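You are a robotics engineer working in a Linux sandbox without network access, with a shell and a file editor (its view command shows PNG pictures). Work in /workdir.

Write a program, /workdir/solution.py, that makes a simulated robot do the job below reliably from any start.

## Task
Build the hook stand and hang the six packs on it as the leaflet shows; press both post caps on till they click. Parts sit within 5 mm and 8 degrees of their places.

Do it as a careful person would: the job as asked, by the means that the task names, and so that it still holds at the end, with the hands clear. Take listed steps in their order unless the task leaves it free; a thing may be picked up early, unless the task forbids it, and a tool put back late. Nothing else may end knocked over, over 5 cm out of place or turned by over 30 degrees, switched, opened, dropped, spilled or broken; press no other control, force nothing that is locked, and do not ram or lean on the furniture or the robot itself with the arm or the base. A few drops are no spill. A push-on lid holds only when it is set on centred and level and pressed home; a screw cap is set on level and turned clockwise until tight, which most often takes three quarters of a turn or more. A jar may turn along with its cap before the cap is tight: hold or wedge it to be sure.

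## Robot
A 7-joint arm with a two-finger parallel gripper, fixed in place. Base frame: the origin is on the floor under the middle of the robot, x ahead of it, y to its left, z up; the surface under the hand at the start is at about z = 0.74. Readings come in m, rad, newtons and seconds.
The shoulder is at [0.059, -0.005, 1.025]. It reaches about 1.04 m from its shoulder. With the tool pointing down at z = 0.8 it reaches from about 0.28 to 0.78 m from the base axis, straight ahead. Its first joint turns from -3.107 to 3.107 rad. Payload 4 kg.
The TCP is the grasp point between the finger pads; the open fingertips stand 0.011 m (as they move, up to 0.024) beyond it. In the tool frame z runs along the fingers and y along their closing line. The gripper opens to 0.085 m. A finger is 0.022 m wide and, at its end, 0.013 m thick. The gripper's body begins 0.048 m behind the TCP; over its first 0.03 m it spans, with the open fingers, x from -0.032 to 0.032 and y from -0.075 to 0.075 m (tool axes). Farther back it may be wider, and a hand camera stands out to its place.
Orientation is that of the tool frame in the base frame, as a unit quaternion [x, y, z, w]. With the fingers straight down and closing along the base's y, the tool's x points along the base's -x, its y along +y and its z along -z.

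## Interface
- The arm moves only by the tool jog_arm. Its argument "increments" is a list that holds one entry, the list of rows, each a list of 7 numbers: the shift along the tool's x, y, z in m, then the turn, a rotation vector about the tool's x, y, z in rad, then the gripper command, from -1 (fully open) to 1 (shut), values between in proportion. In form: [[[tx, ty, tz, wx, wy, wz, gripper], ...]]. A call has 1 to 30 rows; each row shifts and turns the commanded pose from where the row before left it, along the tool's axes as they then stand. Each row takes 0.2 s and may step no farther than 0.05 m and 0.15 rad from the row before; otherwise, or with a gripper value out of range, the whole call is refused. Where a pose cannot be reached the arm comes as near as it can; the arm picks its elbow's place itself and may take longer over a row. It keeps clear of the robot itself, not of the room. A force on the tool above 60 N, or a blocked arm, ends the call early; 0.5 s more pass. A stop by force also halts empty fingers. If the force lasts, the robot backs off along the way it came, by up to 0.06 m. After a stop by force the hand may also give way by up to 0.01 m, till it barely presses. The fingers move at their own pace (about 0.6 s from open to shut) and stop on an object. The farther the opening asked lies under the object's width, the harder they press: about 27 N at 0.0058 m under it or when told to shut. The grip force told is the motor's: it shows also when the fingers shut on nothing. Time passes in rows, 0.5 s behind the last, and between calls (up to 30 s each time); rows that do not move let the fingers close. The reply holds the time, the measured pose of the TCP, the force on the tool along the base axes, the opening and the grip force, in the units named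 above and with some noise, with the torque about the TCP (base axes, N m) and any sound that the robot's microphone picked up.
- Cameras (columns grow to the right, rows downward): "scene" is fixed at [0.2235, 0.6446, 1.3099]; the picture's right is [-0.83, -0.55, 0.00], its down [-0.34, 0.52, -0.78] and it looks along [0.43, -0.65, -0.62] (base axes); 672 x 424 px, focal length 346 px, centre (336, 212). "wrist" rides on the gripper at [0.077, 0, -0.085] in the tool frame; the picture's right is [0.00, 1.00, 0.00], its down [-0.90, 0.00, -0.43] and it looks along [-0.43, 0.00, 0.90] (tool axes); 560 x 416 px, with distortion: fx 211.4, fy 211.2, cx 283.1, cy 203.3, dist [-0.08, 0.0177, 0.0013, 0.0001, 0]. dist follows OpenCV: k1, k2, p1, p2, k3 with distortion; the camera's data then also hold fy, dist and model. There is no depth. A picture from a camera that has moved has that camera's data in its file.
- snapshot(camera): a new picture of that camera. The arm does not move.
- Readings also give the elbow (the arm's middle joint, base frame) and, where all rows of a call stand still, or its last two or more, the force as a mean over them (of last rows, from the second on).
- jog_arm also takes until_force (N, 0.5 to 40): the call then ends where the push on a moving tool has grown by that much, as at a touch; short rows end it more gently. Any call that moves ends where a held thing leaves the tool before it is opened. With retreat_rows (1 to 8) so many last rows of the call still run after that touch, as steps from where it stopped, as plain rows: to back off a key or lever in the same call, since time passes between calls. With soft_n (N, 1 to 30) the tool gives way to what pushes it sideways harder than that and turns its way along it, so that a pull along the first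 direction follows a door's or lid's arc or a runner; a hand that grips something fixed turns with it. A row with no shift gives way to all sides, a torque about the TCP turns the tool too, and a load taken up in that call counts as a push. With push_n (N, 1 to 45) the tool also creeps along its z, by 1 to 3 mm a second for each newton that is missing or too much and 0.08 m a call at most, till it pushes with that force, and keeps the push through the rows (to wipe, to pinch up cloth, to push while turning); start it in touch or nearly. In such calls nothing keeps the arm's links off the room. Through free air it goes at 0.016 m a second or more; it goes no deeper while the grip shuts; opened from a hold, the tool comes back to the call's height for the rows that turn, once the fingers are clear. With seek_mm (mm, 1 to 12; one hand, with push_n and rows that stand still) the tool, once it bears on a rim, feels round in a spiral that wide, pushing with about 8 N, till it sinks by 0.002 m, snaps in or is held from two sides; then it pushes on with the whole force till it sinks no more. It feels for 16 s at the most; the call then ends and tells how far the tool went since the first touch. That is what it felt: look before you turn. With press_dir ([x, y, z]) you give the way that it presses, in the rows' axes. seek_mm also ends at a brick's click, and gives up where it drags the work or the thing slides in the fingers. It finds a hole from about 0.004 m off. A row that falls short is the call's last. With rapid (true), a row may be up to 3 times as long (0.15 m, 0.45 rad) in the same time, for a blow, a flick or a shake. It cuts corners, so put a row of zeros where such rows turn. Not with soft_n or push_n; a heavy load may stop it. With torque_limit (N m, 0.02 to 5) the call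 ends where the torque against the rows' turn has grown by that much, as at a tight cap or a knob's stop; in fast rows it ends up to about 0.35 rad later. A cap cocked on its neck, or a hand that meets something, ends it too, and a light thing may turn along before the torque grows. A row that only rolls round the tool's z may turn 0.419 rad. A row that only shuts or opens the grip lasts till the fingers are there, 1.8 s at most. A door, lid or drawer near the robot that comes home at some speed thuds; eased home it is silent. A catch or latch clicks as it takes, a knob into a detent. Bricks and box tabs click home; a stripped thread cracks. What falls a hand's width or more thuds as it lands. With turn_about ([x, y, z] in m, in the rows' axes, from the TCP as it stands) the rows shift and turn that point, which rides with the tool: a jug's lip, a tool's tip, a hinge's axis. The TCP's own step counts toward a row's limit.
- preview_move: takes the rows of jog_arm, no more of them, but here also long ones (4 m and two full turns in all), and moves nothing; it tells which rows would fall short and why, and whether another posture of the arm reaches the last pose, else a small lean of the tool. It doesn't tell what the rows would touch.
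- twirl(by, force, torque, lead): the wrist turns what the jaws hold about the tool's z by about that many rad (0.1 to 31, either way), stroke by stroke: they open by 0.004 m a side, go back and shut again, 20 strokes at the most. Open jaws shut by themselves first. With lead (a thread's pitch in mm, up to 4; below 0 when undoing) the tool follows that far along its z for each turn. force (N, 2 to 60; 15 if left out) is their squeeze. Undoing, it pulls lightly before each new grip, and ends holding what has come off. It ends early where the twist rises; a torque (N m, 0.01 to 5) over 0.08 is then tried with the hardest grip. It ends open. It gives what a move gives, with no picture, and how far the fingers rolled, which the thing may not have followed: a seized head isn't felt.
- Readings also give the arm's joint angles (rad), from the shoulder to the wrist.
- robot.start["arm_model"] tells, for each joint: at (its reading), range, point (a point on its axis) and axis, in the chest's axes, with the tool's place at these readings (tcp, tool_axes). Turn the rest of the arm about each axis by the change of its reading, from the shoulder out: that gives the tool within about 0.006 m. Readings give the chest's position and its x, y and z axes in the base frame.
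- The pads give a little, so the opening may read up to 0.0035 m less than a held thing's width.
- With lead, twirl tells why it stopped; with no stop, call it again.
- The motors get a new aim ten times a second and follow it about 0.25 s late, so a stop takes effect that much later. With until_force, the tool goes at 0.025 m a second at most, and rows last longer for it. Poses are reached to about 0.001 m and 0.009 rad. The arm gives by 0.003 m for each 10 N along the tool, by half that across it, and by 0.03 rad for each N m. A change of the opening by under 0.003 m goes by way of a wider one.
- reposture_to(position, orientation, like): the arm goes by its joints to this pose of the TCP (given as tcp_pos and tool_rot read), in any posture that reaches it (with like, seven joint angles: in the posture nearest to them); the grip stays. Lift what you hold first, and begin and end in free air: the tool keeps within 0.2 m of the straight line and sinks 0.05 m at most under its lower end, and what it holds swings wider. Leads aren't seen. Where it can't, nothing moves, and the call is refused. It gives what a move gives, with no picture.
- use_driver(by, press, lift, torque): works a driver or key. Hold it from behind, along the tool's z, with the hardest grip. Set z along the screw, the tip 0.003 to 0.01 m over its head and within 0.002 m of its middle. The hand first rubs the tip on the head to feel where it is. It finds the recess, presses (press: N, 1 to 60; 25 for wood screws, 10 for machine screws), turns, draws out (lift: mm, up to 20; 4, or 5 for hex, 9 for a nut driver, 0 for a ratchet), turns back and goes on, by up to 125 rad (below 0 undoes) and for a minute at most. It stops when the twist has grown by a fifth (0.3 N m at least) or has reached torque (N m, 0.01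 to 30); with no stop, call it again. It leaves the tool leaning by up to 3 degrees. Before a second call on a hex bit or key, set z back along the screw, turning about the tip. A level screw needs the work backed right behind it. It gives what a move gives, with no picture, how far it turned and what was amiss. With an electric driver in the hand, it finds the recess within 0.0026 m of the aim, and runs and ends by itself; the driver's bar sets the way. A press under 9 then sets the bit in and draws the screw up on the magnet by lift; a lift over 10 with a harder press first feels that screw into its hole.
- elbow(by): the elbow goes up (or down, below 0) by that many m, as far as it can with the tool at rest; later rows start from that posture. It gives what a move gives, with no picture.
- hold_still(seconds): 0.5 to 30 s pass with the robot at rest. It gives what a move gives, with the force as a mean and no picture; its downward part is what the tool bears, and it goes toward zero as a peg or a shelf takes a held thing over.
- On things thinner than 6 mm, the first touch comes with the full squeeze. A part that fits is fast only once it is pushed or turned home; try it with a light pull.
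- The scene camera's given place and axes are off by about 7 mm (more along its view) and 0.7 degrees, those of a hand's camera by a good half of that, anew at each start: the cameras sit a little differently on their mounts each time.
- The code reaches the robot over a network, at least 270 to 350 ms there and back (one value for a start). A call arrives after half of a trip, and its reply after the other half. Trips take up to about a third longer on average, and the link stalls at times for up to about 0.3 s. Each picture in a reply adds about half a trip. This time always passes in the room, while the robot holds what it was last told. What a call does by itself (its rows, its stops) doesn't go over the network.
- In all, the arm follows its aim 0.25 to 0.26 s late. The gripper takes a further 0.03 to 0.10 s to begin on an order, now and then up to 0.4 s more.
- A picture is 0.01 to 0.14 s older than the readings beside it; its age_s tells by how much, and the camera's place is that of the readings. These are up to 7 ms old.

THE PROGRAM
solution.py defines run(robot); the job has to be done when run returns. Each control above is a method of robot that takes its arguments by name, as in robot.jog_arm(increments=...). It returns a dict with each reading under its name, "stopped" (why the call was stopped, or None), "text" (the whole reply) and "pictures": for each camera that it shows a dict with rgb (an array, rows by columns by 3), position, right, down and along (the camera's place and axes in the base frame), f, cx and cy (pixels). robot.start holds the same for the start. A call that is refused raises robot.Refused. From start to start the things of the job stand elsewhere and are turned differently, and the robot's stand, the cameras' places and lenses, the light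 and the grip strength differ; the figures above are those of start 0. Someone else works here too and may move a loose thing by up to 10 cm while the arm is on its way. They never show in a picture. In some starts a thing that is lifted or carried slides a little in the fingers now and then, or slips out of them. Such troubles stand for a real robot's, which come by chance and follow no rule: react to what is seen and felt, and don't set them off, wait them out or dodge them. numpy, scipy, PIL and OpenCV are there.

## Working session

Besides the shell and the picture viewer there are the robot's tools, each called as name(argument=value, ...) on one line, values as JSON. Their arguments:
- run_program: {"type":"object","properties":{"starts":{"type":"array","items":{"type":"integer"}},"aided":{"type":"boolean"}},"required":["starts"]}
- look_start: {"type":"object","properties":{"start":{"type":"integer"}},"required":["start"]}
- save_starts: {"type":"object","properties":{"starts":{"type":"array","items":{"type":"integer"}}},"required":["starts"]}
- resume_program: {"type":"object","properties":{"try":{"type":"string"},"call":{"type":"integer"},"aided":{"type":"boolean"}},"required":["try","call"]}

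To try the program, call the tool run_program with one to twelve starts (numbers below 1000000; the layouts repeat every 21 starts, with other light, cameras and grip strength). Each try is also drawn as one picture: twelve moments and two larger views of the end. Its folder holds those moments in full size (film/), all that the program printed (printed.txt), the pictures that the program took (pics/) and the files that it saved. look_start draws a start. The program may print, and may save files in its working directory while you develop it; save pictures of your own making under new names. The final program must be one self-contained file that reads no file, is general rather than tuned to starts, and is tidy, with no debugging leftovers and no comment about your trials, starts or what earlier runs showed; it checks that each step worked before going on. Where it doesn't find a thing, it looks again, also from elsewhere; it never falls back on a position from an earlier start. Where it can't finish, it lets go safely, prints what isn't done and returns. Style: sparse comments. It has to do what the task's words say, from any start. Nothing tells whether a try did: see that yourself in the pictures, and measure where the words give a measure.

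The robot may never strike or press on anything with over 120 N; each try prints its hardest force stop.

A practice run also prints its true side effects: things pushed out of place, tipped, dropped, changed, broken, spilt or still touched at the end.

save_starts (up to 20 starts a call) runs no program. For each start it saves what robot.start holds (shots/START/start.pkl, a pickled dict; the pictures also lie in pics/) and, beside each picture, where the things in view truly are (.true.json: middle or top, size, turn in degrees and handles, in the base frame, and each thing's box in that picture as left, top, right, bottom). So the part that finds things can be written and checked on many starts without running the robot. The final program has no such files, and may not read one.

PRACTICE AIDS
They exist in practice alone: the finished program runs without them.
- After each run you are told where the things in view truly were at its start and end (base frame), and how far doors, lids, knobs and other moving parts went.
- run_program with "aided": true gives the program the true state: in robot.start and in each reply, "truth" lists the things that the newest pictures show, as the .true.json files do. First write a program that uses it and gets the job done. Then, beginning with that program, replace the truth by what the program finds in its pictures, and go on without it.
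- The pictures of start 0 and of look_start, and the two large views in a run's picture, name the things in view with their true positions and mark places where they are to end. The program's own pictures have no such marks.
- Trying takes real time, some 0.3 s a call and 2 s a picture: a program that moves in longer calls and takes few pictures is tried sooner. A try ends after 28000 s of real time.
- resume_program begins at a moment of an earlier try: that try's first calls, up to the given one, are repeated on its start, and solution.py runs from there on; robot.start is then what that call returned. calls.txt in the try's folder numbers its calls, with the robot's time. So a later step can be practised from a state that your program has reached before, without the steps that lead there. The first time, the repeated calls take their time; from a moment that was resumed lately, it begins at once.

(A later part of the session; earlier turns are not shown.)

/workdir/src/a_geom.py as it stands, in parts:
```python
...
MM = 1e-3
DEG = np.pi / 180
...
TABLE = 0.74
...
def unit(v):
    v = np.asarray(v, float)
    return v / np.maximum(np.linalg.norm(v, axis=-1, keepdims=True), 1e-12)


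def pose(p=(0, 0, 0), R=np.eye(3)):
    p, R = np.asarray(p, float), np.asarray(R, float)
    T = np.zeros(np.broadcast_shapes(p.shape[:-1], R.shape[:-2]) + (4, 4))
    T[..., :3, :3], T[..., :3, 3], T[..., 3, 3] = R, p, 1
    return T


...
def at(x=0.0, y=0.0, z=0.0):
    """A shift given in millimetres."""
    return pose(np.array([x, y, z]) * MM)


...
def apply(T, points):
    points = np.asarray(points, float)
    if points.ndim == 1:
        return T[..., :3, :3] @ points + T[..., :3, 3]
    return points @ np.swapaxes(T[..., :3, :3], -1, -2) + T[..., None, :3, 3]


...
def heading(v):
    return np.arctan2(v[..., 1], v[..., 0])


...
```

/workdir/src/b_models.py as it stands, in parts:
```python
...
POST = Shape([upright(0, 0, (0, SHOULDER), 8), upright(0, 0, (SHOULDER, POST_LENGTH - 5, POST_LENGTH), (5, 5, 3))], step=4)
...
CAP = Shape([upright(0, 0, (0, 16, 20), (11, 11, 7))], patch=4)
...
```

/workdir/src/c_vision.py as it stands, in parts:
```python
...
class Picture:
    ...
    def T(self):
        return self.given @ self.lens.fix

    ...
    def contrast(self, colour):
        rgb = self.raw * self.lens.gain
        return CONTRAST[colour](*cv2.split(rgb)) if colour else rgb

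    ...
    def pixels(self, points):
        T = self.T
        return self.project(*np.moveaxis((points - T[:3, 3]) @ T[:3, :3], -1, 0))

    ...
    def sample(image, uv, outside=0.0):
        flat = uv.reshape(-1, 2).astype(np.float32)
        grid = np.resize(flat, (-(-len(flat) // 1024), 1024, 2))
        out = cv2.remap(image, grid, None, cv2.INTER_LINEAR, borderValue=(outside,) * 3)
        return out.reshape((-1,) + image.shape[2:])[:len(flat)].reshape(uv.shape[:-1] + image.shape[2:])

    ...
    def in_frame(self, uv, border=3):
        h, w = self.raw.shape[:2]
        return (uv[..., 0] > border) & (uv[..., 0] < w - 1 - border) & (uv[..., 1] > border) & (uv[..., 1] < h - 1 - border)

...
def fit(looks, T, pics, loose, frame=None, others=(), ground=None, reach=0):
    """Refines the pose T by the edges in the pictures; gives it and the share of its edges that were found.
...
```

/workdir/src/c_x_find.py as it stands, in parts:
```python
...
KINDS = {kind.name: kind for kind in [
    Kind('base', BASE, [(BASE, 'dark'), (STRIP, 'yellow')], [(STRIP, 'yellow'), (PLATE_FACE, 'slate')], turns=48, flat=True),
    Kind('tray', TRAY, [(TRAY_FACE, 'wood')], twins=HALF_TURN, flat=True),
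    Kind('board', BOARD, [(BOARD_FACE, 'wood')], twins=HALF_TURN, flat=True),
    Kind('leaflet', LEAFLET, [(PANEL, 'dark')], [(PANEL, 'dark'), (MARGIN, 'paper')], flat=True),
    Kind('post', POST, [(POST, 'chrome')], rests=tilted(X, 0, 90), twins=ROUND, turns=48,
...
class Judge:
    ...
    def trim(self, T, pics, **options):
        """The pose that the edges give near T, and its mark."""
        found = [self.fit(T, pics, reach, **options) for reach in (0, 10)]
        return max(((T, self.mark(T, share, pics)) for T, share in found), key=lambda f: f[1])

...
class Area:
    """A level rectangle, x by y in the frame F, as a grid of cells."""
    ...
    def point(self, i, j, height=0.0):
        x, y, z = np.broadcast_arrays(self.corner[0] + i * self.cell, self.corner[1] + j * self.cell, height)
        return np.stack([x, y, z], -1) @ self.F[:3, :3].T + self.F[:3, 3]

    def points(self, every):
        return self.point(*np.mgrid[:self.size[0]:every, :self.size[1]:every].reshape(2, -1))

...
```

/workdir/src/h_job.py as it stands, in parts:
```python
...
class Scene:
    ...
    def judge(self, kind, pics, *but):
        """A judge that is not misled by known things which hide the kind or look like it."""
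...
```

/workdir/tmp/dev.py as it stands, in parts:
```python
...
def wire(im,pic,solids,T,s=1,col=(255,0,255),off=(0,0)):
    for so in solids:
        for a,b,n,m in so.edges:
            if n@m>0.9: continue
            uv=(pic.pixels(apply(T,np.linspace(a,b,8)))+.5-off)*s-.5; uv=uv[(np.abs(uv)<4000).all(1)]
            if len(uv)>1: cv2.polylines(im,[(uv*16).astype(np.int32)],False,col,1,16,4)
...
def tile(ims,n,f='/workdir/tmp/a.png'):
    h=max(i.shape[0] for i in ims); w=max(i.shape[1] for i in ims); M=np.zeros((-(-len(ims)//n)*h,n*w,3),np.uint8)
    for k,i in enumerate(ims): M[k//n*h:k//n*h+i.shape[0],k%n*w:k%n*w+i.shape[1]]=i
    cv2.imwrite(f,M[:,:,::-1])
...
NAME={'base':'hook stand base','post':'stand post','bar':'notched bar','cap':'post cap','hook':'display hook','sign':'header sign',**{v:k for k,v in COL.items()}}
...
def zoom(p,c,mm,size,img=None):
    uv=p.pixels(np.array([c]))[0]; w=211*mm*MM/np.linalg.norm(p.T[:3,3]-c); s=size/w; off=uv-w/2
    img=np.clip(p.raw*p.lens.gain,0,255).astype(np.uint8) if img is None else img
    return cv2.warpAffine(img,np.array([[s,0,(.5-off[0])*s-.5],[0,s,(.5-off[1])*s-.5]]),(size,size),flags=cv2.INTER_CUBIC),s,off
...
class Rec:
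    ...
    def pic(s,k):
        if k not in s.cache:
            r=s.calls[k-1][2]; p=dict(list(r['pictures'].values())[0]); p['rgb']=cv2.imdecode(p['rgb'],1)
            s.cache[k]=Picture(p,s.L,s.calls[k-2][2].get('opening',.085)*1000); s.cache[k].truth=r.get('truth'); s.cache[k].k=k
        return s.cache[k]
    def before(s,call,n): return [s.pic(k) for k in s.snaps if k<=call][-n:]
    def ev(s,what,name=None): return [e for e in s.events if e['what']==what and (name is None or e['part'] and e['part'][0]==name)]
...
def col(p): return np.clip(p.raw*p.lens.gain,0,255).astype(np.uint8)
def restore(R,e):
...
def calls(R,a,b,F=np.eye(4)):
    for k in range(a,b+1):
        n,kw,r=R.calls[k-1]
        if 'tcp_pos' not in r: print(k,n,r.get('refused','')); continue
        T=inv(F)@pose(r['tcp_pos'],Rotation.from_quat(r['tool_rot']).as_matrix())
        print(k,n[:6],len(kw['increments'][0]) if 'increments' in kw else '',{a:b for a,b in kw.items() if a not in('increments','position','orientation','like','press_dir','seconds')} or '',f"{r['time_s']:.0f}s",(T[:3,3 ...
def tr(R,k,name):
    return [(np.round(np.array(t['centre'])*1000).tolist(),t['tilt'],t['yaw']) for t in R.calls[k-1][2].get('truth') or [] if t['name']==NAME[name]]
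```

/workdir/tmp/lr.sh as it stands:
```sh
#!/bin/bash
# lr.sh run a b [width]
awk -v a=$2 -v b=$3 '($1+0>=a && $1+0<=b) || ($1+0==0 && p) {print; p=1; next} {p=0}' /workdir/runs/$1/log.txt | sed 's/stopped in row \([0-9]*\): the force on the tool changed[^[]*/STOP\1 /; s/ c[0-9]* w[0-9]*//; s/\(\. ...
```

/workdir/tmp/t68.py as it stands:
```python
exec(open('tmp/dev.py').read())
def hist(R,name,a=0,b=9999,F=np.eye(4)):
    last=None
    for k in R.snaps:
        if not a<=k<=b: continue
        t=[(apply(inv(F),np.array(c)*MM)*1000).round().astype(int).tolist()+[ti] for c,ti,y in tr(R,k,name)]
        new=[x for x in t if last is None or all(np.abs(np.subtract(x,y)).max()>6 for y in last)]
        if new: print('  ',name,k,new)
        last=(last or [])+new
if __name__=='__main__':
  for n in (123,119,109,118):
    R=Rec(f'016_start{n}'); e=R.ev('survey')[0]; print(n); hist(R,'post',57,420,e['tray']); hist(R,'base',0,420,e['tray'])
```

```bash
cd /workdir && export OMP_NUM_THREADS=1 OPENBLAS_NUM_THREADS=1 && cat > tmp/t70.py <<'E'
exec(open('tmp/dev.py').read())
R=Rec('016_start122'); ims=[]
for e in R.ev('pick','cap')[2:7]:
    ps=R.before(e['call'],3); T=e['part'][1]
    print(e['call'],tr(R,ps[-1].k,'cap'),'believed axis',T[:3,2].round(2),heading(T[:3,2])/DEG)
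    for p in ps:
        im,s,off=zoom(p,apply(T,CAP.centre),70,220); ims.append(im.copy()); wire(im,p,CAP.solids,T,s,(0,255,255),off); ims.append(im)
tile(ims,6)
E
python3 tmp/t70.py
```

```text
244 [([404.0, 466.0, 941.0], 0, 105.0), ([527.0, 221.0, 759.0], 90, -153.0)] believed axis [-0.5   0.87  0.02] 119.78578706160101
280 [([404.0, 466.0, 941.0], 0, 105.0), ([564.0, 267.0, 759.0], 90, -117.0)] believed axis [ 0.9  -0.44 -0.  ] -26.02615565804361
396 [([404.0, 466.0, 941.0], 0, 105.0), ([560.0, 221.0, 759.0], 90, -171.0)] believed axis [-0.16  0.99  0.  ] 99.40563557620449
415 [([404.0, 466.0, 941.0], 0, 105.0), ([562.0, 223.0, 759.0], 90, -170.0)] believed axis [-0.21  0.98  0.  ] 102.33533428728002
434 [([404.0, 466.0, 941.0], 0, 105.0), ([563.0, 223.0, 759.0], 90, -170.0)] believed axis [-0.25  0.97  0.  ] 104.45240817060585
```

View /workdir/tmp/a.png

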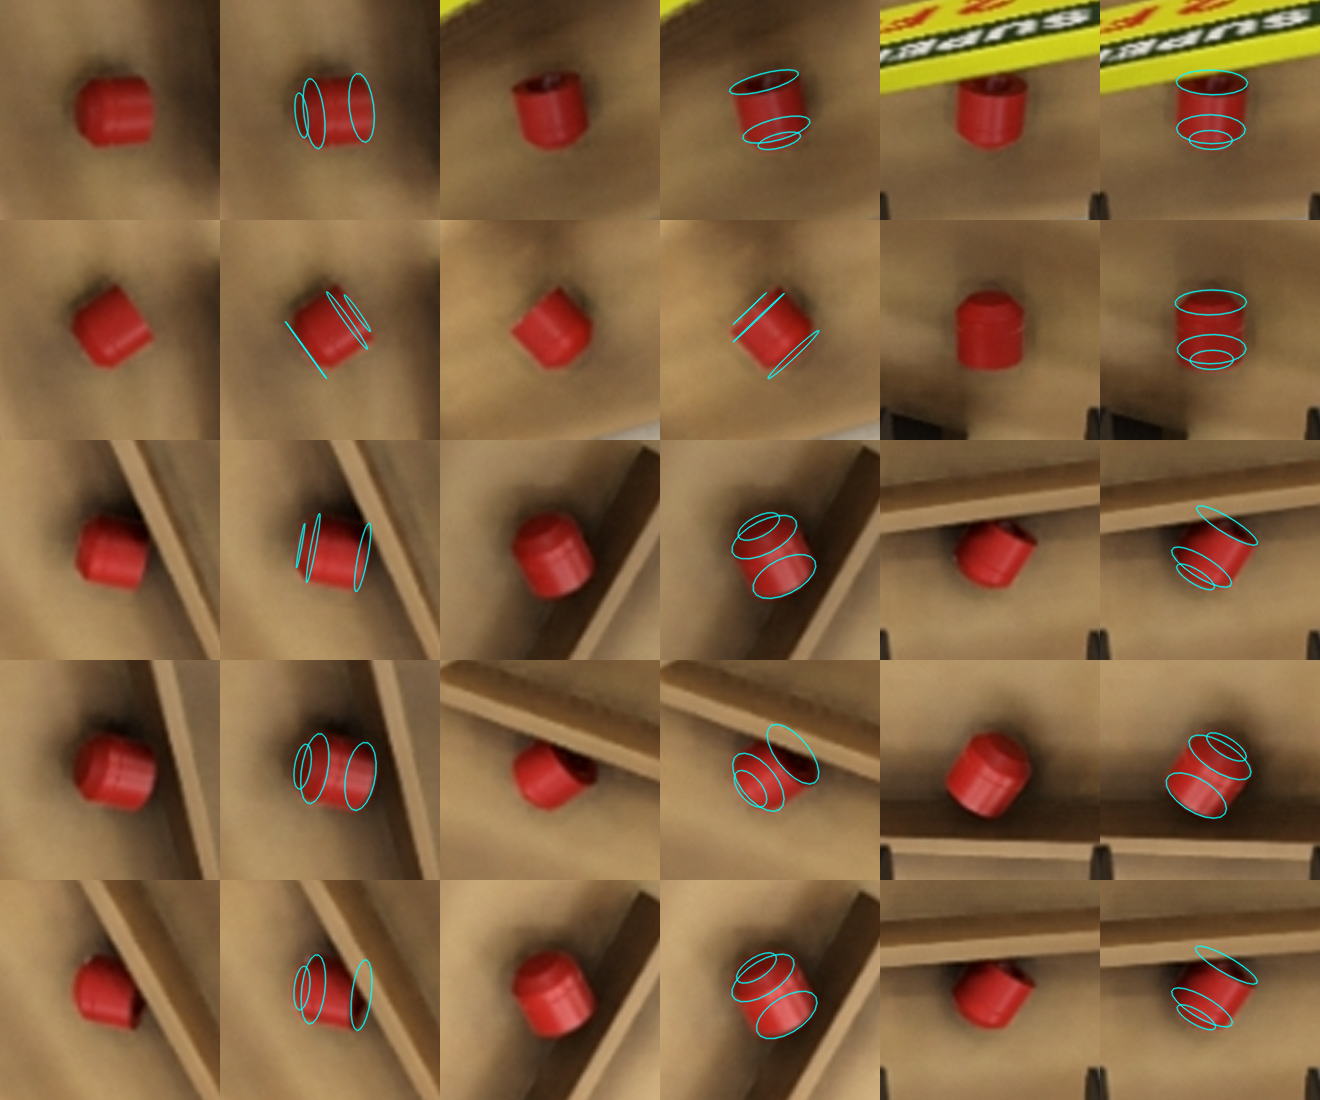

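```bash
cd /workdir && grep -n -E "TROUBLE|STAGED|!!|move |blocked" runs/016_start106/log.txt | cut -d: -f2- | sed 's/ c[0-9]* w[0-9]*//' | cut -c1-110; echo; tmp/lr.sh 016_start118 57 230 190 | grep -v -E "review|site|---"
```

```text
148 343s STAGED bar [-9.6 -465.6 293.0] 
149 348s TROUBLE the part left the fingers None 
172 403s move bar False 
467 1036s !! reposture_to thud the held thing left the tool; the commanded pose is now the measured one 
467 1036s TROUBLE the part left the fingers the held thing left the tool; the commanded pose is now the measur
785 1812s STAGED pack [-94.0 -272.8 192.3] 
786 1819s TROUBLE the part left the fingers None 
997 2287s TROUBLE the part cannot be put there as it is held None 
1093 2484s STAGED sign [29.5 -508.9 355.8] 
1094 2490s TROUBLE the part left the fingers None 
1362 3132s TROUBLE a sign part is nowhere to be seen None 
1429 3279s !! reposture_to None the held thing left the tool; the commanded pose is now the measured one 
1429 3279s TROUBLE the part left the fingers the held thing left the tool; the commanded pose is now the measu
1482 3399s move sign False 

57 140s inspect post 0.52  <err 1.0,-0.6,0.3 t0/0>
57 140s neighbour post 0.51 0.62  <err 0.9,-1.4,0.1 t0/0>
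57 140s neighbour sign 0.87 0.54  <err -0.6,-0.1,0.2 t0/0>
57 140s neighbour bar 0.81 0.66  <err 0.7,-0.0,0.5 t0/0>
57 140s plan post 0.18 1 False 76 0.09 
62 153s pick post 1 0.58 [0.7 3.7] [-0.1 0.1 -0.0 0.8 1.4 12.1]  <err 1.0,-0.6,0.3 t0/0>
65 159s grip None 16 15.70 27.50 [0.6 -0.5 0.0] [-0.1 -0.3 -0.2 0.0 0.0 -0.7] 
67 164s STAGED post [174.8 -418.5 301.6] 
68 169s TROUBLE the part left the fingers None 
76 186s candidate post 0.55 [0.6 0.0 0.7] 
83 206s inspect post 0.50 0.54  <err 1.6,-0.9,1.6 t91/90>
91 224s inspect post 0.46  <err 0.9,-0.1,-0.1 t0/0>
91 224s neighbour sign 0.83 0.68  <err 0.4,0.1,0.6 t1/0>
91 224s neighbour bar 0.91 0.65  <err 0.4,-0.5,0.3 t1/0>
91 224s plan post 0.24 0 False 76 0.16 
97 240s pick post 0 0.61 [0.2 5.2] [0.0 0.0 0.0 0.8 -1.0 1.1]  <err 0.9,-0.1,-0.1 t0/0>
101 247s grip None 16 15.80 27.30 [0.6 0.4 -0.2] [0.4 0.1 -0.3 -2.0 -0.0 4.0] 
107 259s in hand 0.69 0.69 [0.0 -0.0 0.0 0.6 4.3 0.0]  <err 0.9,-0.4,34.8 t0/0>
107 259s stand 0.75 0.59 [0.2 -0.4 0.0 -0.0 -0.0 0.3] 
111 266s in 0 True [-0.2 1.2 -34.3 2.2 4.0 2.7] [-0.6 0.5 0.9] False 
112 284s seek None 32.81 [-2.0 -1.1 6.7] False 
117 290s in hand 0.70 0.70 [0.0 0.0 0.0 -0.5 1.1 0.0]  <err 1.8,-0.5,33.2 t0/1>
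117 290s stand 0.80 0.48 [0.2 -0.2 0.0 -0.0 -0.0 0.6] 
121 298s in 0 True [-0.5 -0.7 -33.1 -0.3 -0.9 -1.3] [1.2 -1.3 0.9] False 
122 315s seek None 32.10 [0.1 2.7 9.4] False 
127 322s in hand 0.65 0.65 [0.1 -0.0 0.0 2.2 4.1 0.0]  <err 0.9,-1.2,32.6 t0/0>
127 322s stand 0.79 0.51 [0.3 -0.2 0.0 -0.0 -0.0 0.6] 
129 326s in 0 True [-0.3 -0.1 -32.0 -0.1 5.2 2.7] [-0.1 -0.2 0.2] False 
130 344s seek None 30.74 [-0.7 -3.8 6.6] False 
132 348s TROUBLE the part does not go in None 
137 355s in hand 0.68 0.68 [-0.0 0.0 0.0 -1.6 -2.0 -0.0]  <err 1.2,-0.6,31.2 t0/0>
138 358s set down STOP2 [-0.2 -0.1 31.3 -2.4 2.7 2.0] 
149 385s inspect post 0.32  <err 1.4,-0.9,31.9 t0/0>
149 385s neighbour green 0.72 0.17  <err 0.9,-0.2,-0.0 t0/0>
149 385s plan post 0.18 1 False 76 0.08 
155 401s pick post 1 0.40 [0.6 5.6] [-0.7 -0.7 -0.0 -4.2 3.5 -6.2]  <err 1.1,-0.6,31.8 t0/0>
158 407s grip None 16 9.70 27.70 [-0.6 -0.3 -0.6] [-0.1 0.4 0.2 1.0 2.6 -1.3] 
160 410s TROUBLE the fingers did not get hold of the part None 
170 446s inspect post 0.31  <err -0.2,-0.3,32.6 t0/0>
170 446s neighbour green 0.71 0.43  <err 1.0,-0.4,-0.3 t0/0>
170 446s plan post 0.18 0 False 76 0.08 
176 474s pick post 0 0.38 [0.5 7.0] [-0.0 0.2 0.1 0.9 2.3 1.2]  <err -0.0,-0.5,32.7 t0/0>
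180 481s grip None 16 9.50 28.30 [0.2 0.0 -0.3] [-0.2 0.2 -0.5 1.8 0.8 -1.4] 
182 483s TROUBLE the fingers did not get hold of the part None 
192 518s inspect post 0.30  <err -0.1,-0.2,33.5 t0/0>
199 535s candidate post 0.44 [0.2 0.6 0.8] 
205 550s inspect post 0.00 0.00  <err -166.2,79.8,35.4 t105/90>
205 550s candidate post 0.20 [0.4 0.6 0.7] 
213 568s inspect post 0.18 0.45  <err -39.6,61.7,-2.9 t94/90>
213 568s neighbour blue 0.77 0.91  <err 0.5,-0.3,0.4 t13/13>
213 568s neighbour hook 0.62 0.76  <err 0.7,0.4,-0.7 t4/4>
213 568s plan post 14.85 152 True 76 0.09 
218 584s pick post 152 0.46 [1.0 13.8] [0.4 -1.2 -0.5 -3.8 -1.8 -4.2]  <err -39.2,61.4,-2.0 t94/90>
221 590s grip None 16 0.10 20.40 [-0.9 -0.7 1.7] [0.4 -0.2 0.0 0.9 -4.0 -0.6] 
223 593s TROUBLE the fingers did not get hold of the part None 
```

```bash
cd /workdir && export OMP_NUM_THREADS=1 OPENBLAS_NUM_THREADS=1 && cat > tmp/t71.py <<'E'
exec(open('tmp/dev.py').read())
R=Rec('016_start118'); e=R.ev('in hand','post')[0]
calls(R,101,112,e['stand']); print(R.calls[111][2]['text'][:700]); print(R.calls[121][2]['text'][:300])
ims=[]
for k in (107,117):
    p=R.pic(k); T=[x for x in R.ev('in hand','post') if x['call']==k][0]['part'][1]
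    a=col(p).copy(); wire(a,p,POST.solids,T); ims.append(a)
    print([round(fit(KINDS['post'].edges,T@at(z=-m),[p],(2,.3,2,.3,1.5,.3),p.tool,reach=8)[1],2) for m in range(0,50,5)])
tile(ims,2)
E
python3 tmp/t71.py | cut -c1-700; tmp/lr.sh 016_start106 1093 1365 150 | grep -v -E "review|site|---" | head -50
```

```text
101 jog_ar 1  247s [356.7 -34.5 158.8] z [ 0.  0. -1.] x [0.02 1.   0.  ] F [0.6, 0.4, -0.2] op 15.8  
102 jog_ar 5 {'until_force': 15} 250s [355.5 -34.1 203.6] z [ 0.  0. -1.] x [0.02 1.   0.  ] F [-0.2, -0.2, -2.0] op 9.9  
103 repost   252s [354.  -34.8 343.3] z [ 0.  0. -1.] x [0.02 1.   0.  ] F [-0.3, -0.2, -0.9] op 9.9  
104 repost   256s [-129.4   40.3  276.4] z [-0.  0. -1.] x [0. 1. 0.] F [0.7, 0.7, 0.1] op 9.9  
105 repost   258s [-129.5   40.2  226.7] z [-0. -0. -1.] x [ 0.  1. -0.] F [-0.3, -0.5, -0.4] op 9.9  
106 hold_s   259s [-129.6   40.3  227. ] z [-0. -0. -1.] x [ 0.  1. -0.] F [-0.8, -0.9, -1.7] op 9.9  
107 snapshot 
108 jog_ar 1 {'until_force': 5} 261s [-129.6   40.4  226.9] z [-0. -0. -1.] x [ 0.  1. -0.] F [0.8, -0.1, -1.0] op 9.9  
109 jog_ar 2  262s [-129.7   40.4  226.3] z [ 0.   -0.01 -1.  ] x [ 0.    1.   -0.01] F [0.2, 0.4, -0.4] op 9.9  
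110 jog_ar 2  263s [-129.1   39.7  226.4] z [ 0. -0. -1.] x [ 0.  1. -0.] F [0.0, -0.5, -1.3] op 9.9  
111 jog_ar 25 {'until_force': 10} 266s [-127.7   40.1  193. ] z [-0. -0. -1.] x [ 0.  1. -0.] F [-0.6, 0.5, 0.9] op 9.9 stopped in row 12: the force on the tool 
112 jog_ar 3 {'push_n': 14, 'seek_mm': 5} 284s [-132.8   42.1  191.5] z [ 0.01 -0.01 -1.  ] x [ 0.    1.   -0.01] F [-2.0, -1.1, 6.7] op 9.9  
time_s: 283.9
tcp_pos: [0.5435, 0.3135, 0.932]
tool_rot: [1.0, 0.017, -0.005, 0.006]
contact_force: [-2.0, -1.1, 6.7]
mean force: [0.04, 0.23, 7.07]
ft_torque: [-0.35, 0.13, -0.04]
opening: 0.0099
finger_force: 28.2
joint angles: [0.574, 0.735, 0.0, 1.145, 0.005, 1.278, -0.545]
elbow: [0.301, 0.1487, 1.3376]
joints allow a turn about the tool's z of: [2.967, -4.189]
the tool went since the first touch: [0.002, 0.005, -0.0013]
chest position: [-0.0001, -0.0001, 1.0247]
chest axes: [[1.0, 0.0, 0.0002], [0.0, 1.0, 0.0001], [-0.0002, -0.0001, 1.0]]
time_s: 315.1
tcp_pos: [0.54, 0.3054, 0.9312]
tool_rot: [1.0, 0.021, -0.001, -0.007]
contact_force: [0.1, 2.7, 9.4]
mean force: [0.37, -1.06, 7.01]
ft_torque: [0.18, 0.09, 0.01]
opening: 0.0098
finger_force: 28.1
joint angles: [0.55, 0.702, -0.012, 1.213, -0.005, 1.222, -0.515]
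elbow: [0.2928, 0.134
[0.65, 0.53, 0.49, 0.62, 0.65, 0.6, 0.64, 0.76, 0.65, 0.61]
[0.64, 0.56, 0.51, 0.59, 0.62, 0.62, 0.67, 0.75, 0.62, 0.64]
1093 2484s STAGED sign [29.5 -508.9 355.8] 
1094 2490s TROUBLE the part left the fingers None 
1102 2503s candidate sign 0.08 [0.6 -0.0 0.7] 
1102 2503s candidate sign 0.05 [0.7 0.0 0.7] 
1102 2503s candidate sign 0.04 [0.4 0.1 0.7] 
1108 2516s candidate sign 0.05 [0.5 0.0 0.7] 
1108 2516s candidate sign 0.04 [0.5 -0.0 0.7] 
1108 2516s candidate sign 0.00 [0.5 0.1 0.7] 
1114 2529s candidate sign 0.02 [0.5 0.0 0.9] 
1114 2529s candidate sign 0.00 [0.3 0.2 0.9] 
1120 2540s candidate sign 0.10 [0.4 0.0 0.7] 
1120 2540s candidate sign 0.06 [0.5 -0.0 0.7] 
1120 2540s candidate sign 0.05 [0.6 -0.0 0.7] 
1128 2556s candidate sign 0.08 [0.4 0.0 0.7] 
1128 2556s candidate sign 0.06 [0.5 -0.0 0.7] 
1134 2573s candidate sign 0.07 [0.4 0.1 0.7] 
1134 2573s candidate sign 0.05 [0.5 0.0 0.7] 
1142 2593s candidate sign 0.07 [0.5 -0.0 0.7] 
1142 2593s candidate sign 0.04 [0.5 0.0 0.7] 
1157 2639s candidate sign 0.11 [0.5 -0.0 0.7] 
1157 2639s candidate sign 0.05 [0.4 0.0 0.7] 
1157 2639s candidate sign 0.00 [0.5 0.1 0.7] 
1171 2669s candidate sign 0.02 [0.5 0.1 0.7] 
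1171 2669s candidate sign 0.01 [0.4 0.0 0.7] 
1171 2669s candidate sign 0.00 [0.4 0.0 0.7] 
1224 2802s lean 0.62 [-0.0 35.5 171.7] 
1224 2802s sight hook 0.56 1.11 0.82 [0.1 -0.5 -0.1 14.2 1.0 1.6]  <err 0.8,-0.3,-0.7 t5/5>
1224 2802s lean 0.62 [-0.0 35.5 171.7] 
1224 2802s sight hook 0.56 1.12 0.82 [0.1 -0.5 -0.1 14.2 0.9 1.5]  <err 0.8,-0.3,-0.7 t5/5>
1224 2802s sight blue 0.70 1.10 1.82 [-0.5 1.4 -0.4 14.0 25.5 12.9]  <err 1.2,-0.9,0.4 t2/1>
1224 2802s lean 0.61 [-0.1 35.5 171.7] 
1224 2802s sight hook 0.55 1.05 0.80 [0.1 -0.5 -0.1 13.7 1.6 1.7]  <err 0.8,-0.3,-0.6 t5/5>
1224 2802s sight blue 0.68 1.41 1.49 [-0.3 2.4 0.3 21.6 11.3 8.7]  <err 1.0,-0.9,0.1 t1/1>
1232 2818s lean 0.60 [0.3 35.3 171.7] 
1232 2818s sight hook 0.66 1.32 0.95 [-0.2 -0.0 -0.5 16.4 0.2 2.9]  <err 1.2,-0.3,-1.2 t5/5>
1232 2818s lean 0.61 [0.4 35.3 171.7] 
1232 2818s sight hook 0.66 1.29 0.93 [-0.2 -0.0 -0.5 16.0 0.1 3.1]  <err 1.2,-0.4,-1.2 t5/5>
1232 2818s sight orange 0.85 1.25 0.96 [-0.2 2.0 -0.1 15.3 2.3 6.3]  <err 0.2,-0.2,0.3 t1/1>
1232 2818s lean 0.61 [0.4 35.3 171.7] 
1232 2818s sight hook 0.66 1.26 0.93 [-0.2 -0.0 -0.4 15.9 0.3 3.1]  <err 1.2,-0.3,-1.2 t5/5>
1232 2818s sight orange 0.75 1.01 1.70 [0.2 2.0 0.6 25.3 -11.6 10.5]  <err 0.9,-0.2,-0.2 t2/1>
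1241 2836s lean 0.70 [0.3 35.5 171.6] 
1241 2836s sight hook 0.58 1.81 0.71 [-1.2 -0.4 -0.5 12.2 2.0 -1.5]  <err 1.4,-1.0,-1.1 t5/5>
1241 2836s lean 0.71 [0.3 35.5 171.6] 
1241 2836s sight hook 0.58 1.75 0.72 [-1.1 -0.4 -0.5 12.3 1.1 -2.0]  <err 1.4,-1.0,-1.1 t5/5>
1241 2836s sight green 0.76 1.57 1.49 [0.3 2.0 0.3 11.1 -17.9 15.3]  <err 0.5,-0.4,0.8 t1/1>
1241 2836s lean 0.71 [0.2 35.5 171.6] 
1241 2836s sight hook 0.58 1.74 0.71 [-1.1 -0.4 -0.5 12.2 1.1 -1.9]  <err 1.4,-1.0,-1.1 t5/5>
1241 2836s sight green 0.63 0.73 0.99 [-0.1 1.5 0.2 15.7 2.8 6.6]  <err 0.9,-0.3,-0.3 t1/1>
1247 2847s candidate sign 0.12 [0.6 -0.0 0.7] 
```

View /workdir/tmp/a.png

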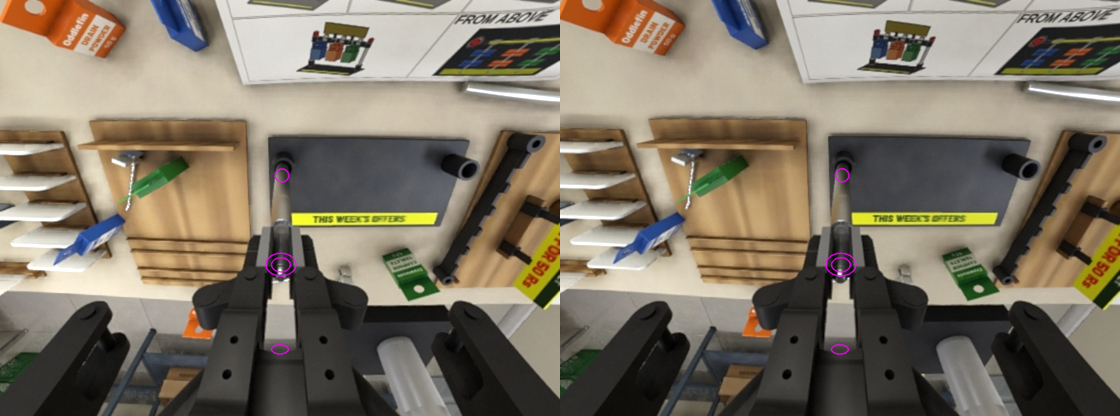

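```bash
cd /workdir && export OMP_NUM_THREADS=1 OPENBLAS_NUM_THREADS=1 && tmp/lr.sh 016_start106 1363 1500 150 | grep -v -E "review|site|---|lean|sight" | head -30;  tmp/lr.sh 016_start106 975 1030 150 | grep -v -E "review|site|---|lean|sight"; cat > tmp/t72.py <<'E'
exec(open('tmp/dev.py').read())
exec(open('tmp/t68.py').read().split("if __name")[0].split('\n',1)[1])
R=Rec('016_start106'); e=R.ev('survey')[0]; hist(R,'sign',1080,1500,e['tray'])
ks=[k for k in R.snaps if 1094<k<1420]
seen=[k for k in ks if tr(R,k,'sign')]; print(len(ks),seen)
tile([col(R.pic(k)) for k in (seen[0],seen[1],seen[len(seen)//2],seen[-1])],2)
E
python3 tmp/t72.py
```

```text
1393 3193s candidate sign 0.07 [0.6 -0.0 0.7] 
1393 3193s candidate sign 0.05 [0.7 0.0 0.7] 
1393 3193s candidate sign 0.00 [0.3 -0.2 0.7] 
1399 3207s candidate sign 0.08 [0.5 0.0 0.7] 
1399 3207s candidate sign 0.04 [0.5 -0.0 0.7] 
1399 3207s candidate sign 0.00 [0.5 0.1 0.7] 
1405 3220s candidate sign 0.02 [0.5 0.0 0.9] 
1405 3220s candidate sign 0.00 [0.3 0.2 0.9] 
1411 3231s candidate sign 0.23 [0.5 -0.0 0.7] 
1419 3251s inspect sign 0.51 0.16  <err -9.2,-1.8,6.9 t47/48>
1419 3251s plan sign 1.10 5 False 27 0.15 
1424 3267s pick sign 5 0.80 [0.5 7.2] [-1.4 7.3 0.4 77.5 -0.1 -0.8]  <err -6.3,-4.3,6.7 t49/48>
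1427 3273s grip None 4 3.80 23.40 [0.4 -0.6 0.6] [-0.3 -0.3 0.3 0.3 1.8 -2.4] 
1429 3279s !! reposture_to None the held thing left the tool; the commanded pose is now the measured one 
1429 3279s TROUBLE the part left the fingers the held thing left the tool; the commanded pose is now the measured one 
1440 3303s candidate sign 0.25 [0.5 -0.0 0.7] 
1450 3329s inspect sign 0.04 0.58  <err 0.4,-0.1,3.5 t14/24>
1482 3399s inspect sign 0.65 0.50  <err 0.5,-0.3,-0.4 t23/24>
1482 3399s move sign False 
1482 3399s plan sign 3.75 24 True 195 0.00 
1487 3412s pick sign 24 0.95 [0.6 14.9] [-0.0 -1.0 0.1 -10.2 7.0 8.3]  <err 0.9,-0.5,-0.1 t24/24>
1491 3419s grip None 4 3.90 23.30 [0.2 1.2 -0.6] [-0.1 0.3 -0.2 -3.5 3.6 -0.8] 
1497 3433s in hand 0.92 0.92 [-0.1 0.0 0.1 0.8 -2.7 0.8]  <err 0.9,-1.0,-0.0 t0/0>
1499 3439s set down STOP9 [-0.0 0.5 0.3 0.8 2.7 0.9] 
987 2255s inspect green 0.74 0.74  <err 0.5,-0.3,-0.1 t25/25>
987 2255s plan green 4.74 64 False 20 1.00 
993 2278s pick green 64 0.82 [0.1 9.7] [0.1 0.1 -0.0 0.4 3.2 5.4]  <err 0.2,-0.2,-0.1 t25/25>
996 2284s grip None 50 49.10 26.40 [-0.2 0.0 -0.2] [0.3 0.2 -0.4 -1.5 -1.0 -2.3] 
997 2287s TROUBLE the part cannot be put there as it is held None 
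1003 2300s in hand 0.83 0.83 [0.2 0.0 0.1 0.1 -2.0 -0.2]  <err 0.6,-0.9,0.1 t0/0>
1005 2305s set down STOP8 [-0.1 1.0 0.4 5.4 -0.4 -3.0] 
   sign 1081 [[5, -596, 61, 0]]
   sign 1099 [[101, -464, 69, 48]]
   sign 1435 [[89, -467, 49, 24]]
   sign 1497 [[39, -19, 101, 0]]
94 [1099, 1102, 1105, 1108, 1111, 1114, 1117, 1120, 1124, 1128, 1131, 1134, 1138, 1142, 1146, 1149, 1153, 1157, 1161, 1164, 1168, 1171, 1174, 1177, 1182, 1185, 1189, 1193, 1196, 1199, 1202, 1205, 1208, 1211, 1214, 1217, 1220, 1224, 1228, 1232, 1236, 1241, 1244, 1247, 1250, 1253, 1256, 1259, 1262, 1265, 1269, 1273, 1276, 1279, 1283, 1287, 1291, 1294, 1298, 1302, 1306, 1309, 1313, 1316, 1319, 1322, 1327, 1330, 1334, 1338, 1341, 1344, 1347, 1350, 1353, 1356, 1359, 1362, 1366, 1370, 1374, 1378, 1382, 1387, 1390, 1393, 1396, 1399, 1402, 1405, 1408, 1411, 1415, 1419]
```

View /workdir/tmp/a.png

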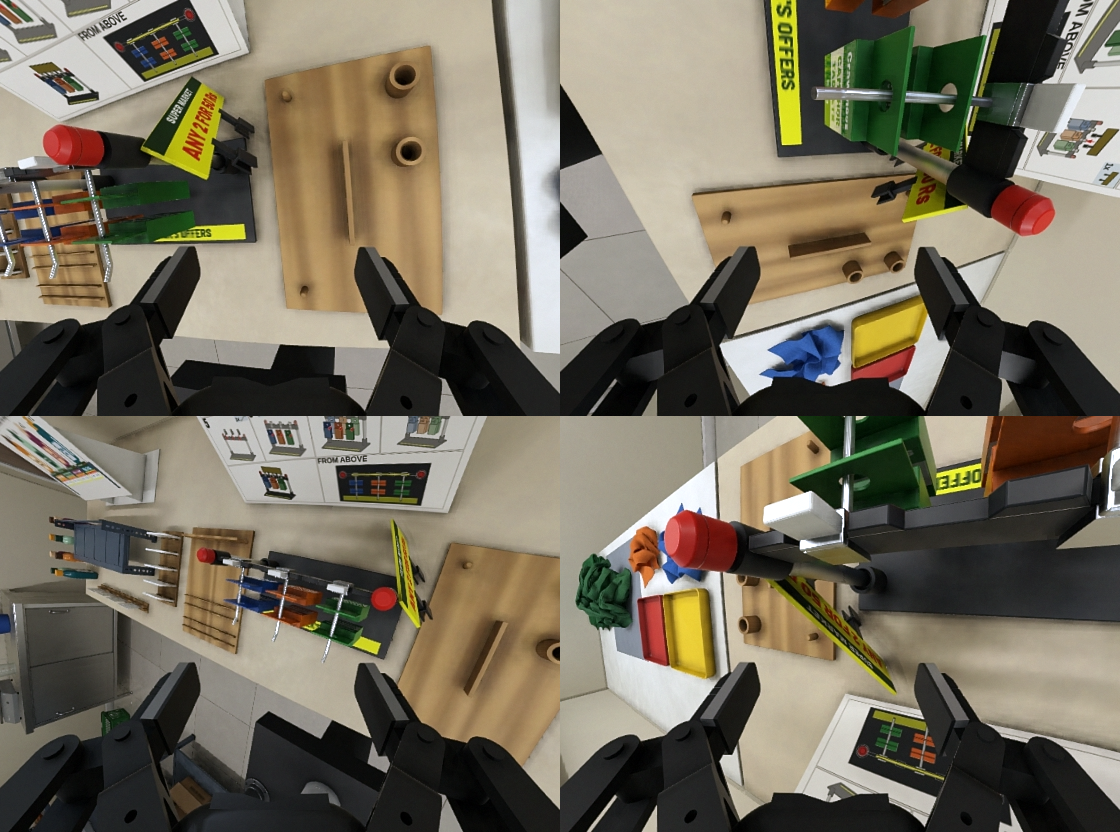

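```bash
cd /workdir && export OMP_NUM_THREADS=1 OPENBLAS_NUM_THREADS=1 && ls runs | cut -c1-3 | uniq -c | tr '\n' ' '; du -sh runs; df -h . | tail -1; cat > tmp/t73.py <<'E'
exec(open('tmp/dev.py').read())
for d in sorted(glob.glob('runs/01[2456]_start*')):
    try: R=pickle.loads(b''.join(open(f,'rb').read() for f in sorted(glob.glob(d+'/rec*.p[ak]*'))))
    except Exception as e: continue
    seen={}; out=[]; held=None; lastgrip=-99; tcp=[]
    for k,(n,kw,r) in enumerate(R['calls']):
        if 'tcp_pos' in r: tcp.append((k,np.array(r['tcp_pos']),r.get('opening',1)))
        for t in r.get('truth') or []:
            seen.setdefault(t['name'],[])
            c=np.array(t['centre']); L=seen[t['name']]
            if any(np.linalg.norm(c-x[0])<0.008 for x in L):
                for x in L:
                    if np.linalg.norm(c-x[0])<0.008: x[1]=k
                continue
            now=[np.array(u['centre']) for u in r['truth'] if u['name']==t['name']]
            for x in L:
                if np.linalg.norm(c-x[0])<0.115 and abs(c[2]-x[0][2])<0.012 and c[2]<0.87 and all(np.linalg.norm(x[0]-u)>0.008 for u in now) and not x[2]:
                    near=min([np.linalg.norm(p-x[0]) for kk,p,o in tcp if kk>=x[1]]+[9])
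                    if near>0.09: out.append((k,t['name'],int(np.linalg.norm(c-x[0])*1000),int(near*1000),t['tilt'])); x[2]=True
            L.append([c,k,False])
    print(d[5:],out[:4])
E
python3 tmp/t73.py | grep -v "\[\]" | cut -c1-220
```

```text
      1 003       1 004       1 005       3 006      12 007       1 008       4 009       4 010       6 011      12 012       1 013      10 014      12 015      10 016 3.2G	runs
/dev/vda        252G  4.7G   77G   6% /
014_start117 [(238, 'stand post', 54, 113, 5)]
015_start118 [(511, 'shelf divider', 100, 259, 0), (599, 'shelf divider', 50, 161, 0), (2239, 'shelf divider', 50, 122, 0), (2239, 'shelf divider', 100, 146, 0)]
015_start120 [(400, 'display hook', 10, 90, 90)]
016_start109 [(218, 'hook stand base', 84, 184, 1), (218, 'notched bar', 34, 348, 0), (218, 'stand post', 51, 448, 0), (218, 'display hook', 47, 400, 4)]
016_start115 [(28, 'shelf divider', 100, 243, 0), (31, 'shelf divider', 99, 291, 0), (415, 'shelf divider', 99, 219, 0)]
016_start119 [(31, 'shelf divider', 100, 244, 0), (34, 'shelf divider', 99, 291, 0), (133, 'hook stand base', 85, 249, 0), (133, 'notched bar', 19, 251, 0)]
016_start123 [(144, 'stand post', 58, 109, 19), (150, 'hook stand base', 33, 242, 0), (150, 'stand post', 44, 130, 1)]
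```

```bash
cd /workdir && export OMP_NUM_THREADS=1 OPENBLAS_NUM_THREADS=1 && cat > tmp/t73.py <<'E'
exec(open('tmp/dev.py').read())
for d in sorted(glob.glob('runs/01[012456]_start*')):
    try: R=pickle.loads(b''.join(open(f,'rb').read() for f in sorted(glob.glob(d+'/rec*.p[ak]*'))))
    except Exception as e: continue
    seen={}; out=[]; tcp=[]
    for k,(n,kw,r) in enumerate(R['calls']):
        if 'tcp_pos' in r: tcp.append((k,np.array(r['tcp_pos']),r.get('opening',1)))
        for t in r.get('truth') or []:
            if t['name'] not in NAME.values(): continue
            seen.setdefault(t['name'],[])
            c=np.array(t['centre']); L=seen[t['name']]
            if any(np.linalg.norm(c-x[0])<0.008 for x in L):
                for x in L:
                    if np.linalg.norm(c-x[0])<0.008: x[1]=k
                continue
            now=[np.array(u['centre']) for u in r['truth'] if u['name']==t['name']]
            for x in L:
                if np.linalg.norm(c-x[0])<0.115 and abs(c[2]-x[0][2])<0.012 and k-x[1]<60 and all(np.linalg.norm(x[0]-u)>0.008 for u in now) and not x[2]:
                    near=min([np.linalg.norm(p-x[0]) for kk,p,o in tcp if kk>=x[1]]+[9])
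                    if near>0.04 and c[2]<0.87: out.append((x[1],k,t['name'][:12],int(np.linalg.norm(c-x[0])*1000),int(near*1000),t['tilt'],x[3])); x[2]=True
            L.append([c,k,False,t['tilt']])
    print(d[5:],out[:3])
E
python3 tmp/t73.py | grep -v "\[\]" | cut -c1-200; grep -c "has moved" runs/01[2456]*/log.txt | grep -v ":0"
```

```text
010_start15 [(337, 338, 'display hook', 11, 48, 4, 4)]
011_start120 [(322, 323, 'post cap', 51, 67, 0, 0), (323, 324, 'post cap', 37, 56, 0, 0)]
014_start117 [(233, 238, 'stand post', 54, 113, 5, 0)]
015_start107 [(250, 287, 'display hook', 83, 50, 3, 4)]
015_start108 [(378, 381, 'display hook', 79, 52, 2, 4)]
015_start111 [(637, 638, 'display hook', 9, 49, 103, 103), (638, 639, 'display hook', 10, 53, 90, 103)]
015_start112 [(362, 398, 'display hook', 77, 51, 3, 4)]
015_start113 [(113, 115, 'stand post', 100, 53, 0, 0)]
015_start116 [(347, 348, 'display hook', 21, 56, 3, 4), (308, 348, 'display hook', 85, 54, 3, 2), (309, 349, 'display hook', 83, 54, 3, 4)]
015_start120 [(398, 399, 'display hook', 32, 50, 75, 3), (399, 400, 'display hook', 10, 90, 90, 75), (451, 453, 'display hook', 41, 51, 88, 90)]
016_start105 [(276, 311, 'display hook', 37, 51, 4, 3), (275, 314, 'display hook', 38, 51, 4, 4), (314, 315, 'display hook', 11, 51, 4, 4)]
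016_start106 [(434, 435, 'display hook', 10, 58, 8, 9), (463, 466, 'display hook', 92, 51, 90, 4), (653, 655, 'display hook', 102, 53, 84, 90)]
016_start109 [(217, 218, 'hook stand b', 84, 184, 1, 0), (217, 218, 'notched bar', 34, 348, 0, 0), (217, 218, 'stand post', 51, 448, 0, 0)]
016_start114 [(991, 993, 'header sign', 8, 44, 0, 0)]
016_start115 [(283, 285, 'display hook', 15, 51, 4, 4), (696, 698, 'header sign', 32, 43, 0, 0)]
016_start118 [(100, 101, 'stand post', 10, 54, 0, 0), (64, 101, 'stand post', 80, 53, 0, 0), (219, 220, 'rim block pa', 35, 55, 36, 13)]
016_start119 [(132, 133, 'hook stand b', 85, 249, 0, 0), (132, 133, 'notched bar', 19, 251, 0, 0), (132, 133, 'stand post', 65, 183, 0, 0)]
016_start122 [(326, 329, 'header sign', 52, 44, 0, 0)]
016_start123 [(143, 144, 'stand post', 58, 109, 19, 0), (146, 147, 'stand post', 8, 68, 19, 19), (143, 150, 'hook stand b', 33, 242, 0, 0)]
runs/014_start111/log.txt:1
runs/015_start108/log.txt:1
runs/016_start109/log.txt:1
```

```bash
cd /workdir && export OMP_NUM_THREADS=1 OPENBLAS_NUM_THREADS=1 && cat > tmp/t73.py <<'E'
exec(open('tmp/dev.py').read())
n=0
for d in sorted(glob.glob('runs/01[012456]_start*')):
    try: R=pickle.loads(b''.join(open(f,'rb').read() for f in sorted(glob.glob(d+'/rec*.p[ak]*'))))
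    except Exception as e: continue
    T0=R['start'].get('truth') or []; out=[]; n+=bool(T0)
    for t in T0:
        if t['name'] not in NAME.values(): continue
        ok=any(u['name']==t['name'] and np.linalg.norm(np.subtract(u['centre'],t['centre']))<0.005 for c in R['calls'][6:62] for u in c[2].get('truth') or [])
        if not ok: out.append(t['name'])
    print(d[5:],out)
print(n)
E
python3 tmp/t73.py | grep -v "\[\]" | cut -c1-200; for r in 014_start111 015_start108 016_start109; do grep -B3 "has moved" runs/$r/log.txt | cut -c1-170; done
```

```text
33
751 1803s c255 w36 move cap True 
751 1803s c259 w36 plan cap 4.02 1 True 48 0.00 
756 1820s c259 w36 pick cap 1 0.00 [0.000 0.000] [0.000 -0.000 0.000 0.000 -0.000 -0.000]  <err 13.1,12.4,186.0 t0/134>
756 1820s c259 w36 TROUBLE the part has moved None 
556 1275s c91 w18 inspect hook 0.33 0.25  <err -394.1,17.9,17.8 t15/2>
556 1275s c92 w18 plan hook 9.21 157 False 54 0.63 
561 1287s c92 w18 pick hook 157 0.26 [0.4 29.8] [-2.0 0.1 2.0 26.8 25.5 22.1]  <err -393.4,17.7,18.3 t14/2>
561 1287s c92 w18 TROUBLE the part has moved None 
1297 3422s c604 w47 neighbour green 0.55 0.69  <err 1.3,0.7,0.7 t1/0>
1297 3422s c615 w48 plan post 4.91 9 False 78 0.08 
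1302 3443s c615 w48 pick post 9 0.17 [0.8 6.9] [0.1 0.8 0.1 6.3 -4.5 -6.2]  <err -259.3,263.4,-6.2 t5/0>
1302 3443s c615 w48 TROUBLE the part has moved None 
```

```bash
cd /workdir && export OMP_NUM_THREADS=1 OPENBLAS_NUM_THREADS=1 && cat > tmp/t74.py <<'E'
exec(open('tmp/dev.py').read())
def uprights(pics,area,count,show=None):
    feet=area.points(1); total=0.0; weight=0.5
    for pic in pics:
        side=unit(np.cross(feet-pic.T[:3,3],Z))*8*MM; image=cv2.GaussianBlur(pic.contrast(None),(0,0),0.7)
        for h,s in itertools.product(np.arange(55,150,15)*MM,(1,-1)):
            p=feet+Z*h+s*side; uv=pic.pixels(p); n=unit(pic.pixels(p+side*.1)-uv)
            across,along=(np.abs(pic.sample(image,uv+d)-pic.sample(image,uv-d)).mean(1) for d in (n,n[:,::-1]*[1,-1]))
            w=pic.sample(pic.clear,uv)*pic.in_frame(uv)
            total=total+w*(across-along)/(across+along+6); weight=weight+w+0.1
    best=cv2.GaussianBlur((total/weight).reshape(area.size).astype(np.float32),(0,0),0.7)
    if show is not None: show.append(cv2.resize(np.uint8(np.clip(best*400+60,0,255)),(300,300))[...,None].repeat(3,2))
    peaks=np.argwhere(best==ndimage.maximum_filter(best,15))
    return [(area.point(i,j),best[i,j]) for i,j in peaks[np.argsort(-best[tuple(peaks.T)])[:count]]]
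ims=[]
for n in (109,119,123,118):
    R=Rec(f'016_start{n}')
    ev=[e for e in R.events if e['what']=='STAGED']
    for e in ev[:2]:
        if not any(h and nm=='post' for nm,T,s,h,*l in e['parts']): continue
        ks=[k for k in R.snaps if k>e['call']][:2]; pics=[R.pic(k) for k in ks]
        c=np.r_[pics[0].T[:2,3],TABLE]; t0=time.time()
        f=uprights(pics,Area(pose(c),(-.22,.22),(-.22,.22)),5,ims); j=restore(R,e); J=j.judge(KINDS['post'],pics,*[p for p in j.parts if p.kind.name=='post'])
        print(n,ks,tr(R,ks[0],'post'),round(time.time()-t0,2))
        for p,v in f:
            T,m=J.trim(pose(p+Z*8*MM),pics); print('    ',(p*1000).round(),round(float(v),2),round(m,2),(T[:3,3]*1000).round())
tile(ims,4)
E
python3 tmp/t74.py
```

```text
109 [128, 131] [([570.0, 253.0, 845.0], 0, -89.0), ([616.0, -232.0, 845.0], 0, -89.0)] 0.46
     [432. 348. 740.] 0.36 0.43 [434. 349. 748.]
     [828. 147. 740.] 0.34 0.0 [828. 147. 748.]
     [498. 300. 740.] 0.32 0.18 [496. 301. 748.]
     [858. 132. 740.] 0.31 0.0 [858. 132. 748.]
     [435. 255. 740.] 0.3 0.19 [440. 256. 747.]
119 [78, 81] [([666.0, -18.0, 845.0], 0, -106.0), ([668.0, -275.0, 845.0], 0, -90.0)] 0.36
     [738. -91. 740.] 0.28 0.22 [ 740. -102.  749.]
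     [672. -22. 740.] 0.27 0.45 [670. -21. 747.]
     [912. -46. 740.] 0.24 0.0 [912. -46. 748.]
     [750.  77. 740.] 0.23 0.22 [748.  74. 748.]
     [ 858. -181.  740.] 0.23 0.0 [ 858. -181.  748.]
123 [84, 88] [([475.0, -227.0, 845.0], 0, -90.0), ([515.0, 262.0, 845.0], 0, -63.0)] 0.41
     [808. 362. 740.] 0.32 0.0 [808. 362. 748.]
     [445. 299. 740.] 0.31 0.25 [447. 300. 748.]
     [775. 359. 740.] 0.31 0.0 [775. 359. 748.]
     [574. 245. 740.] 0.29 0.23 [570. 243. 747.]
     [376. 221. 740.] 0.27 0.21 [377. 219. 748.]
118 [73, 76] [([484.0, -179.0, 845.0], 0, -90.0), ([649.0, -26.0, 748.0], 90, 177.0)] 0.33
     [790. 253. 740.] 0.25 0.0 [790. 253. 748.]
     [898.  -2. 740.] 0.24 0.0 [898.  -2. 748.]
     [922. 160. 740.] 0.24 0.0 [922. 160. 748.]
     [841. 271. 740.] 0.23 0.0 [841. 271. 748.]
     [886. 160. 740.] 0.22 0.0 [886. 160. 748.]
```

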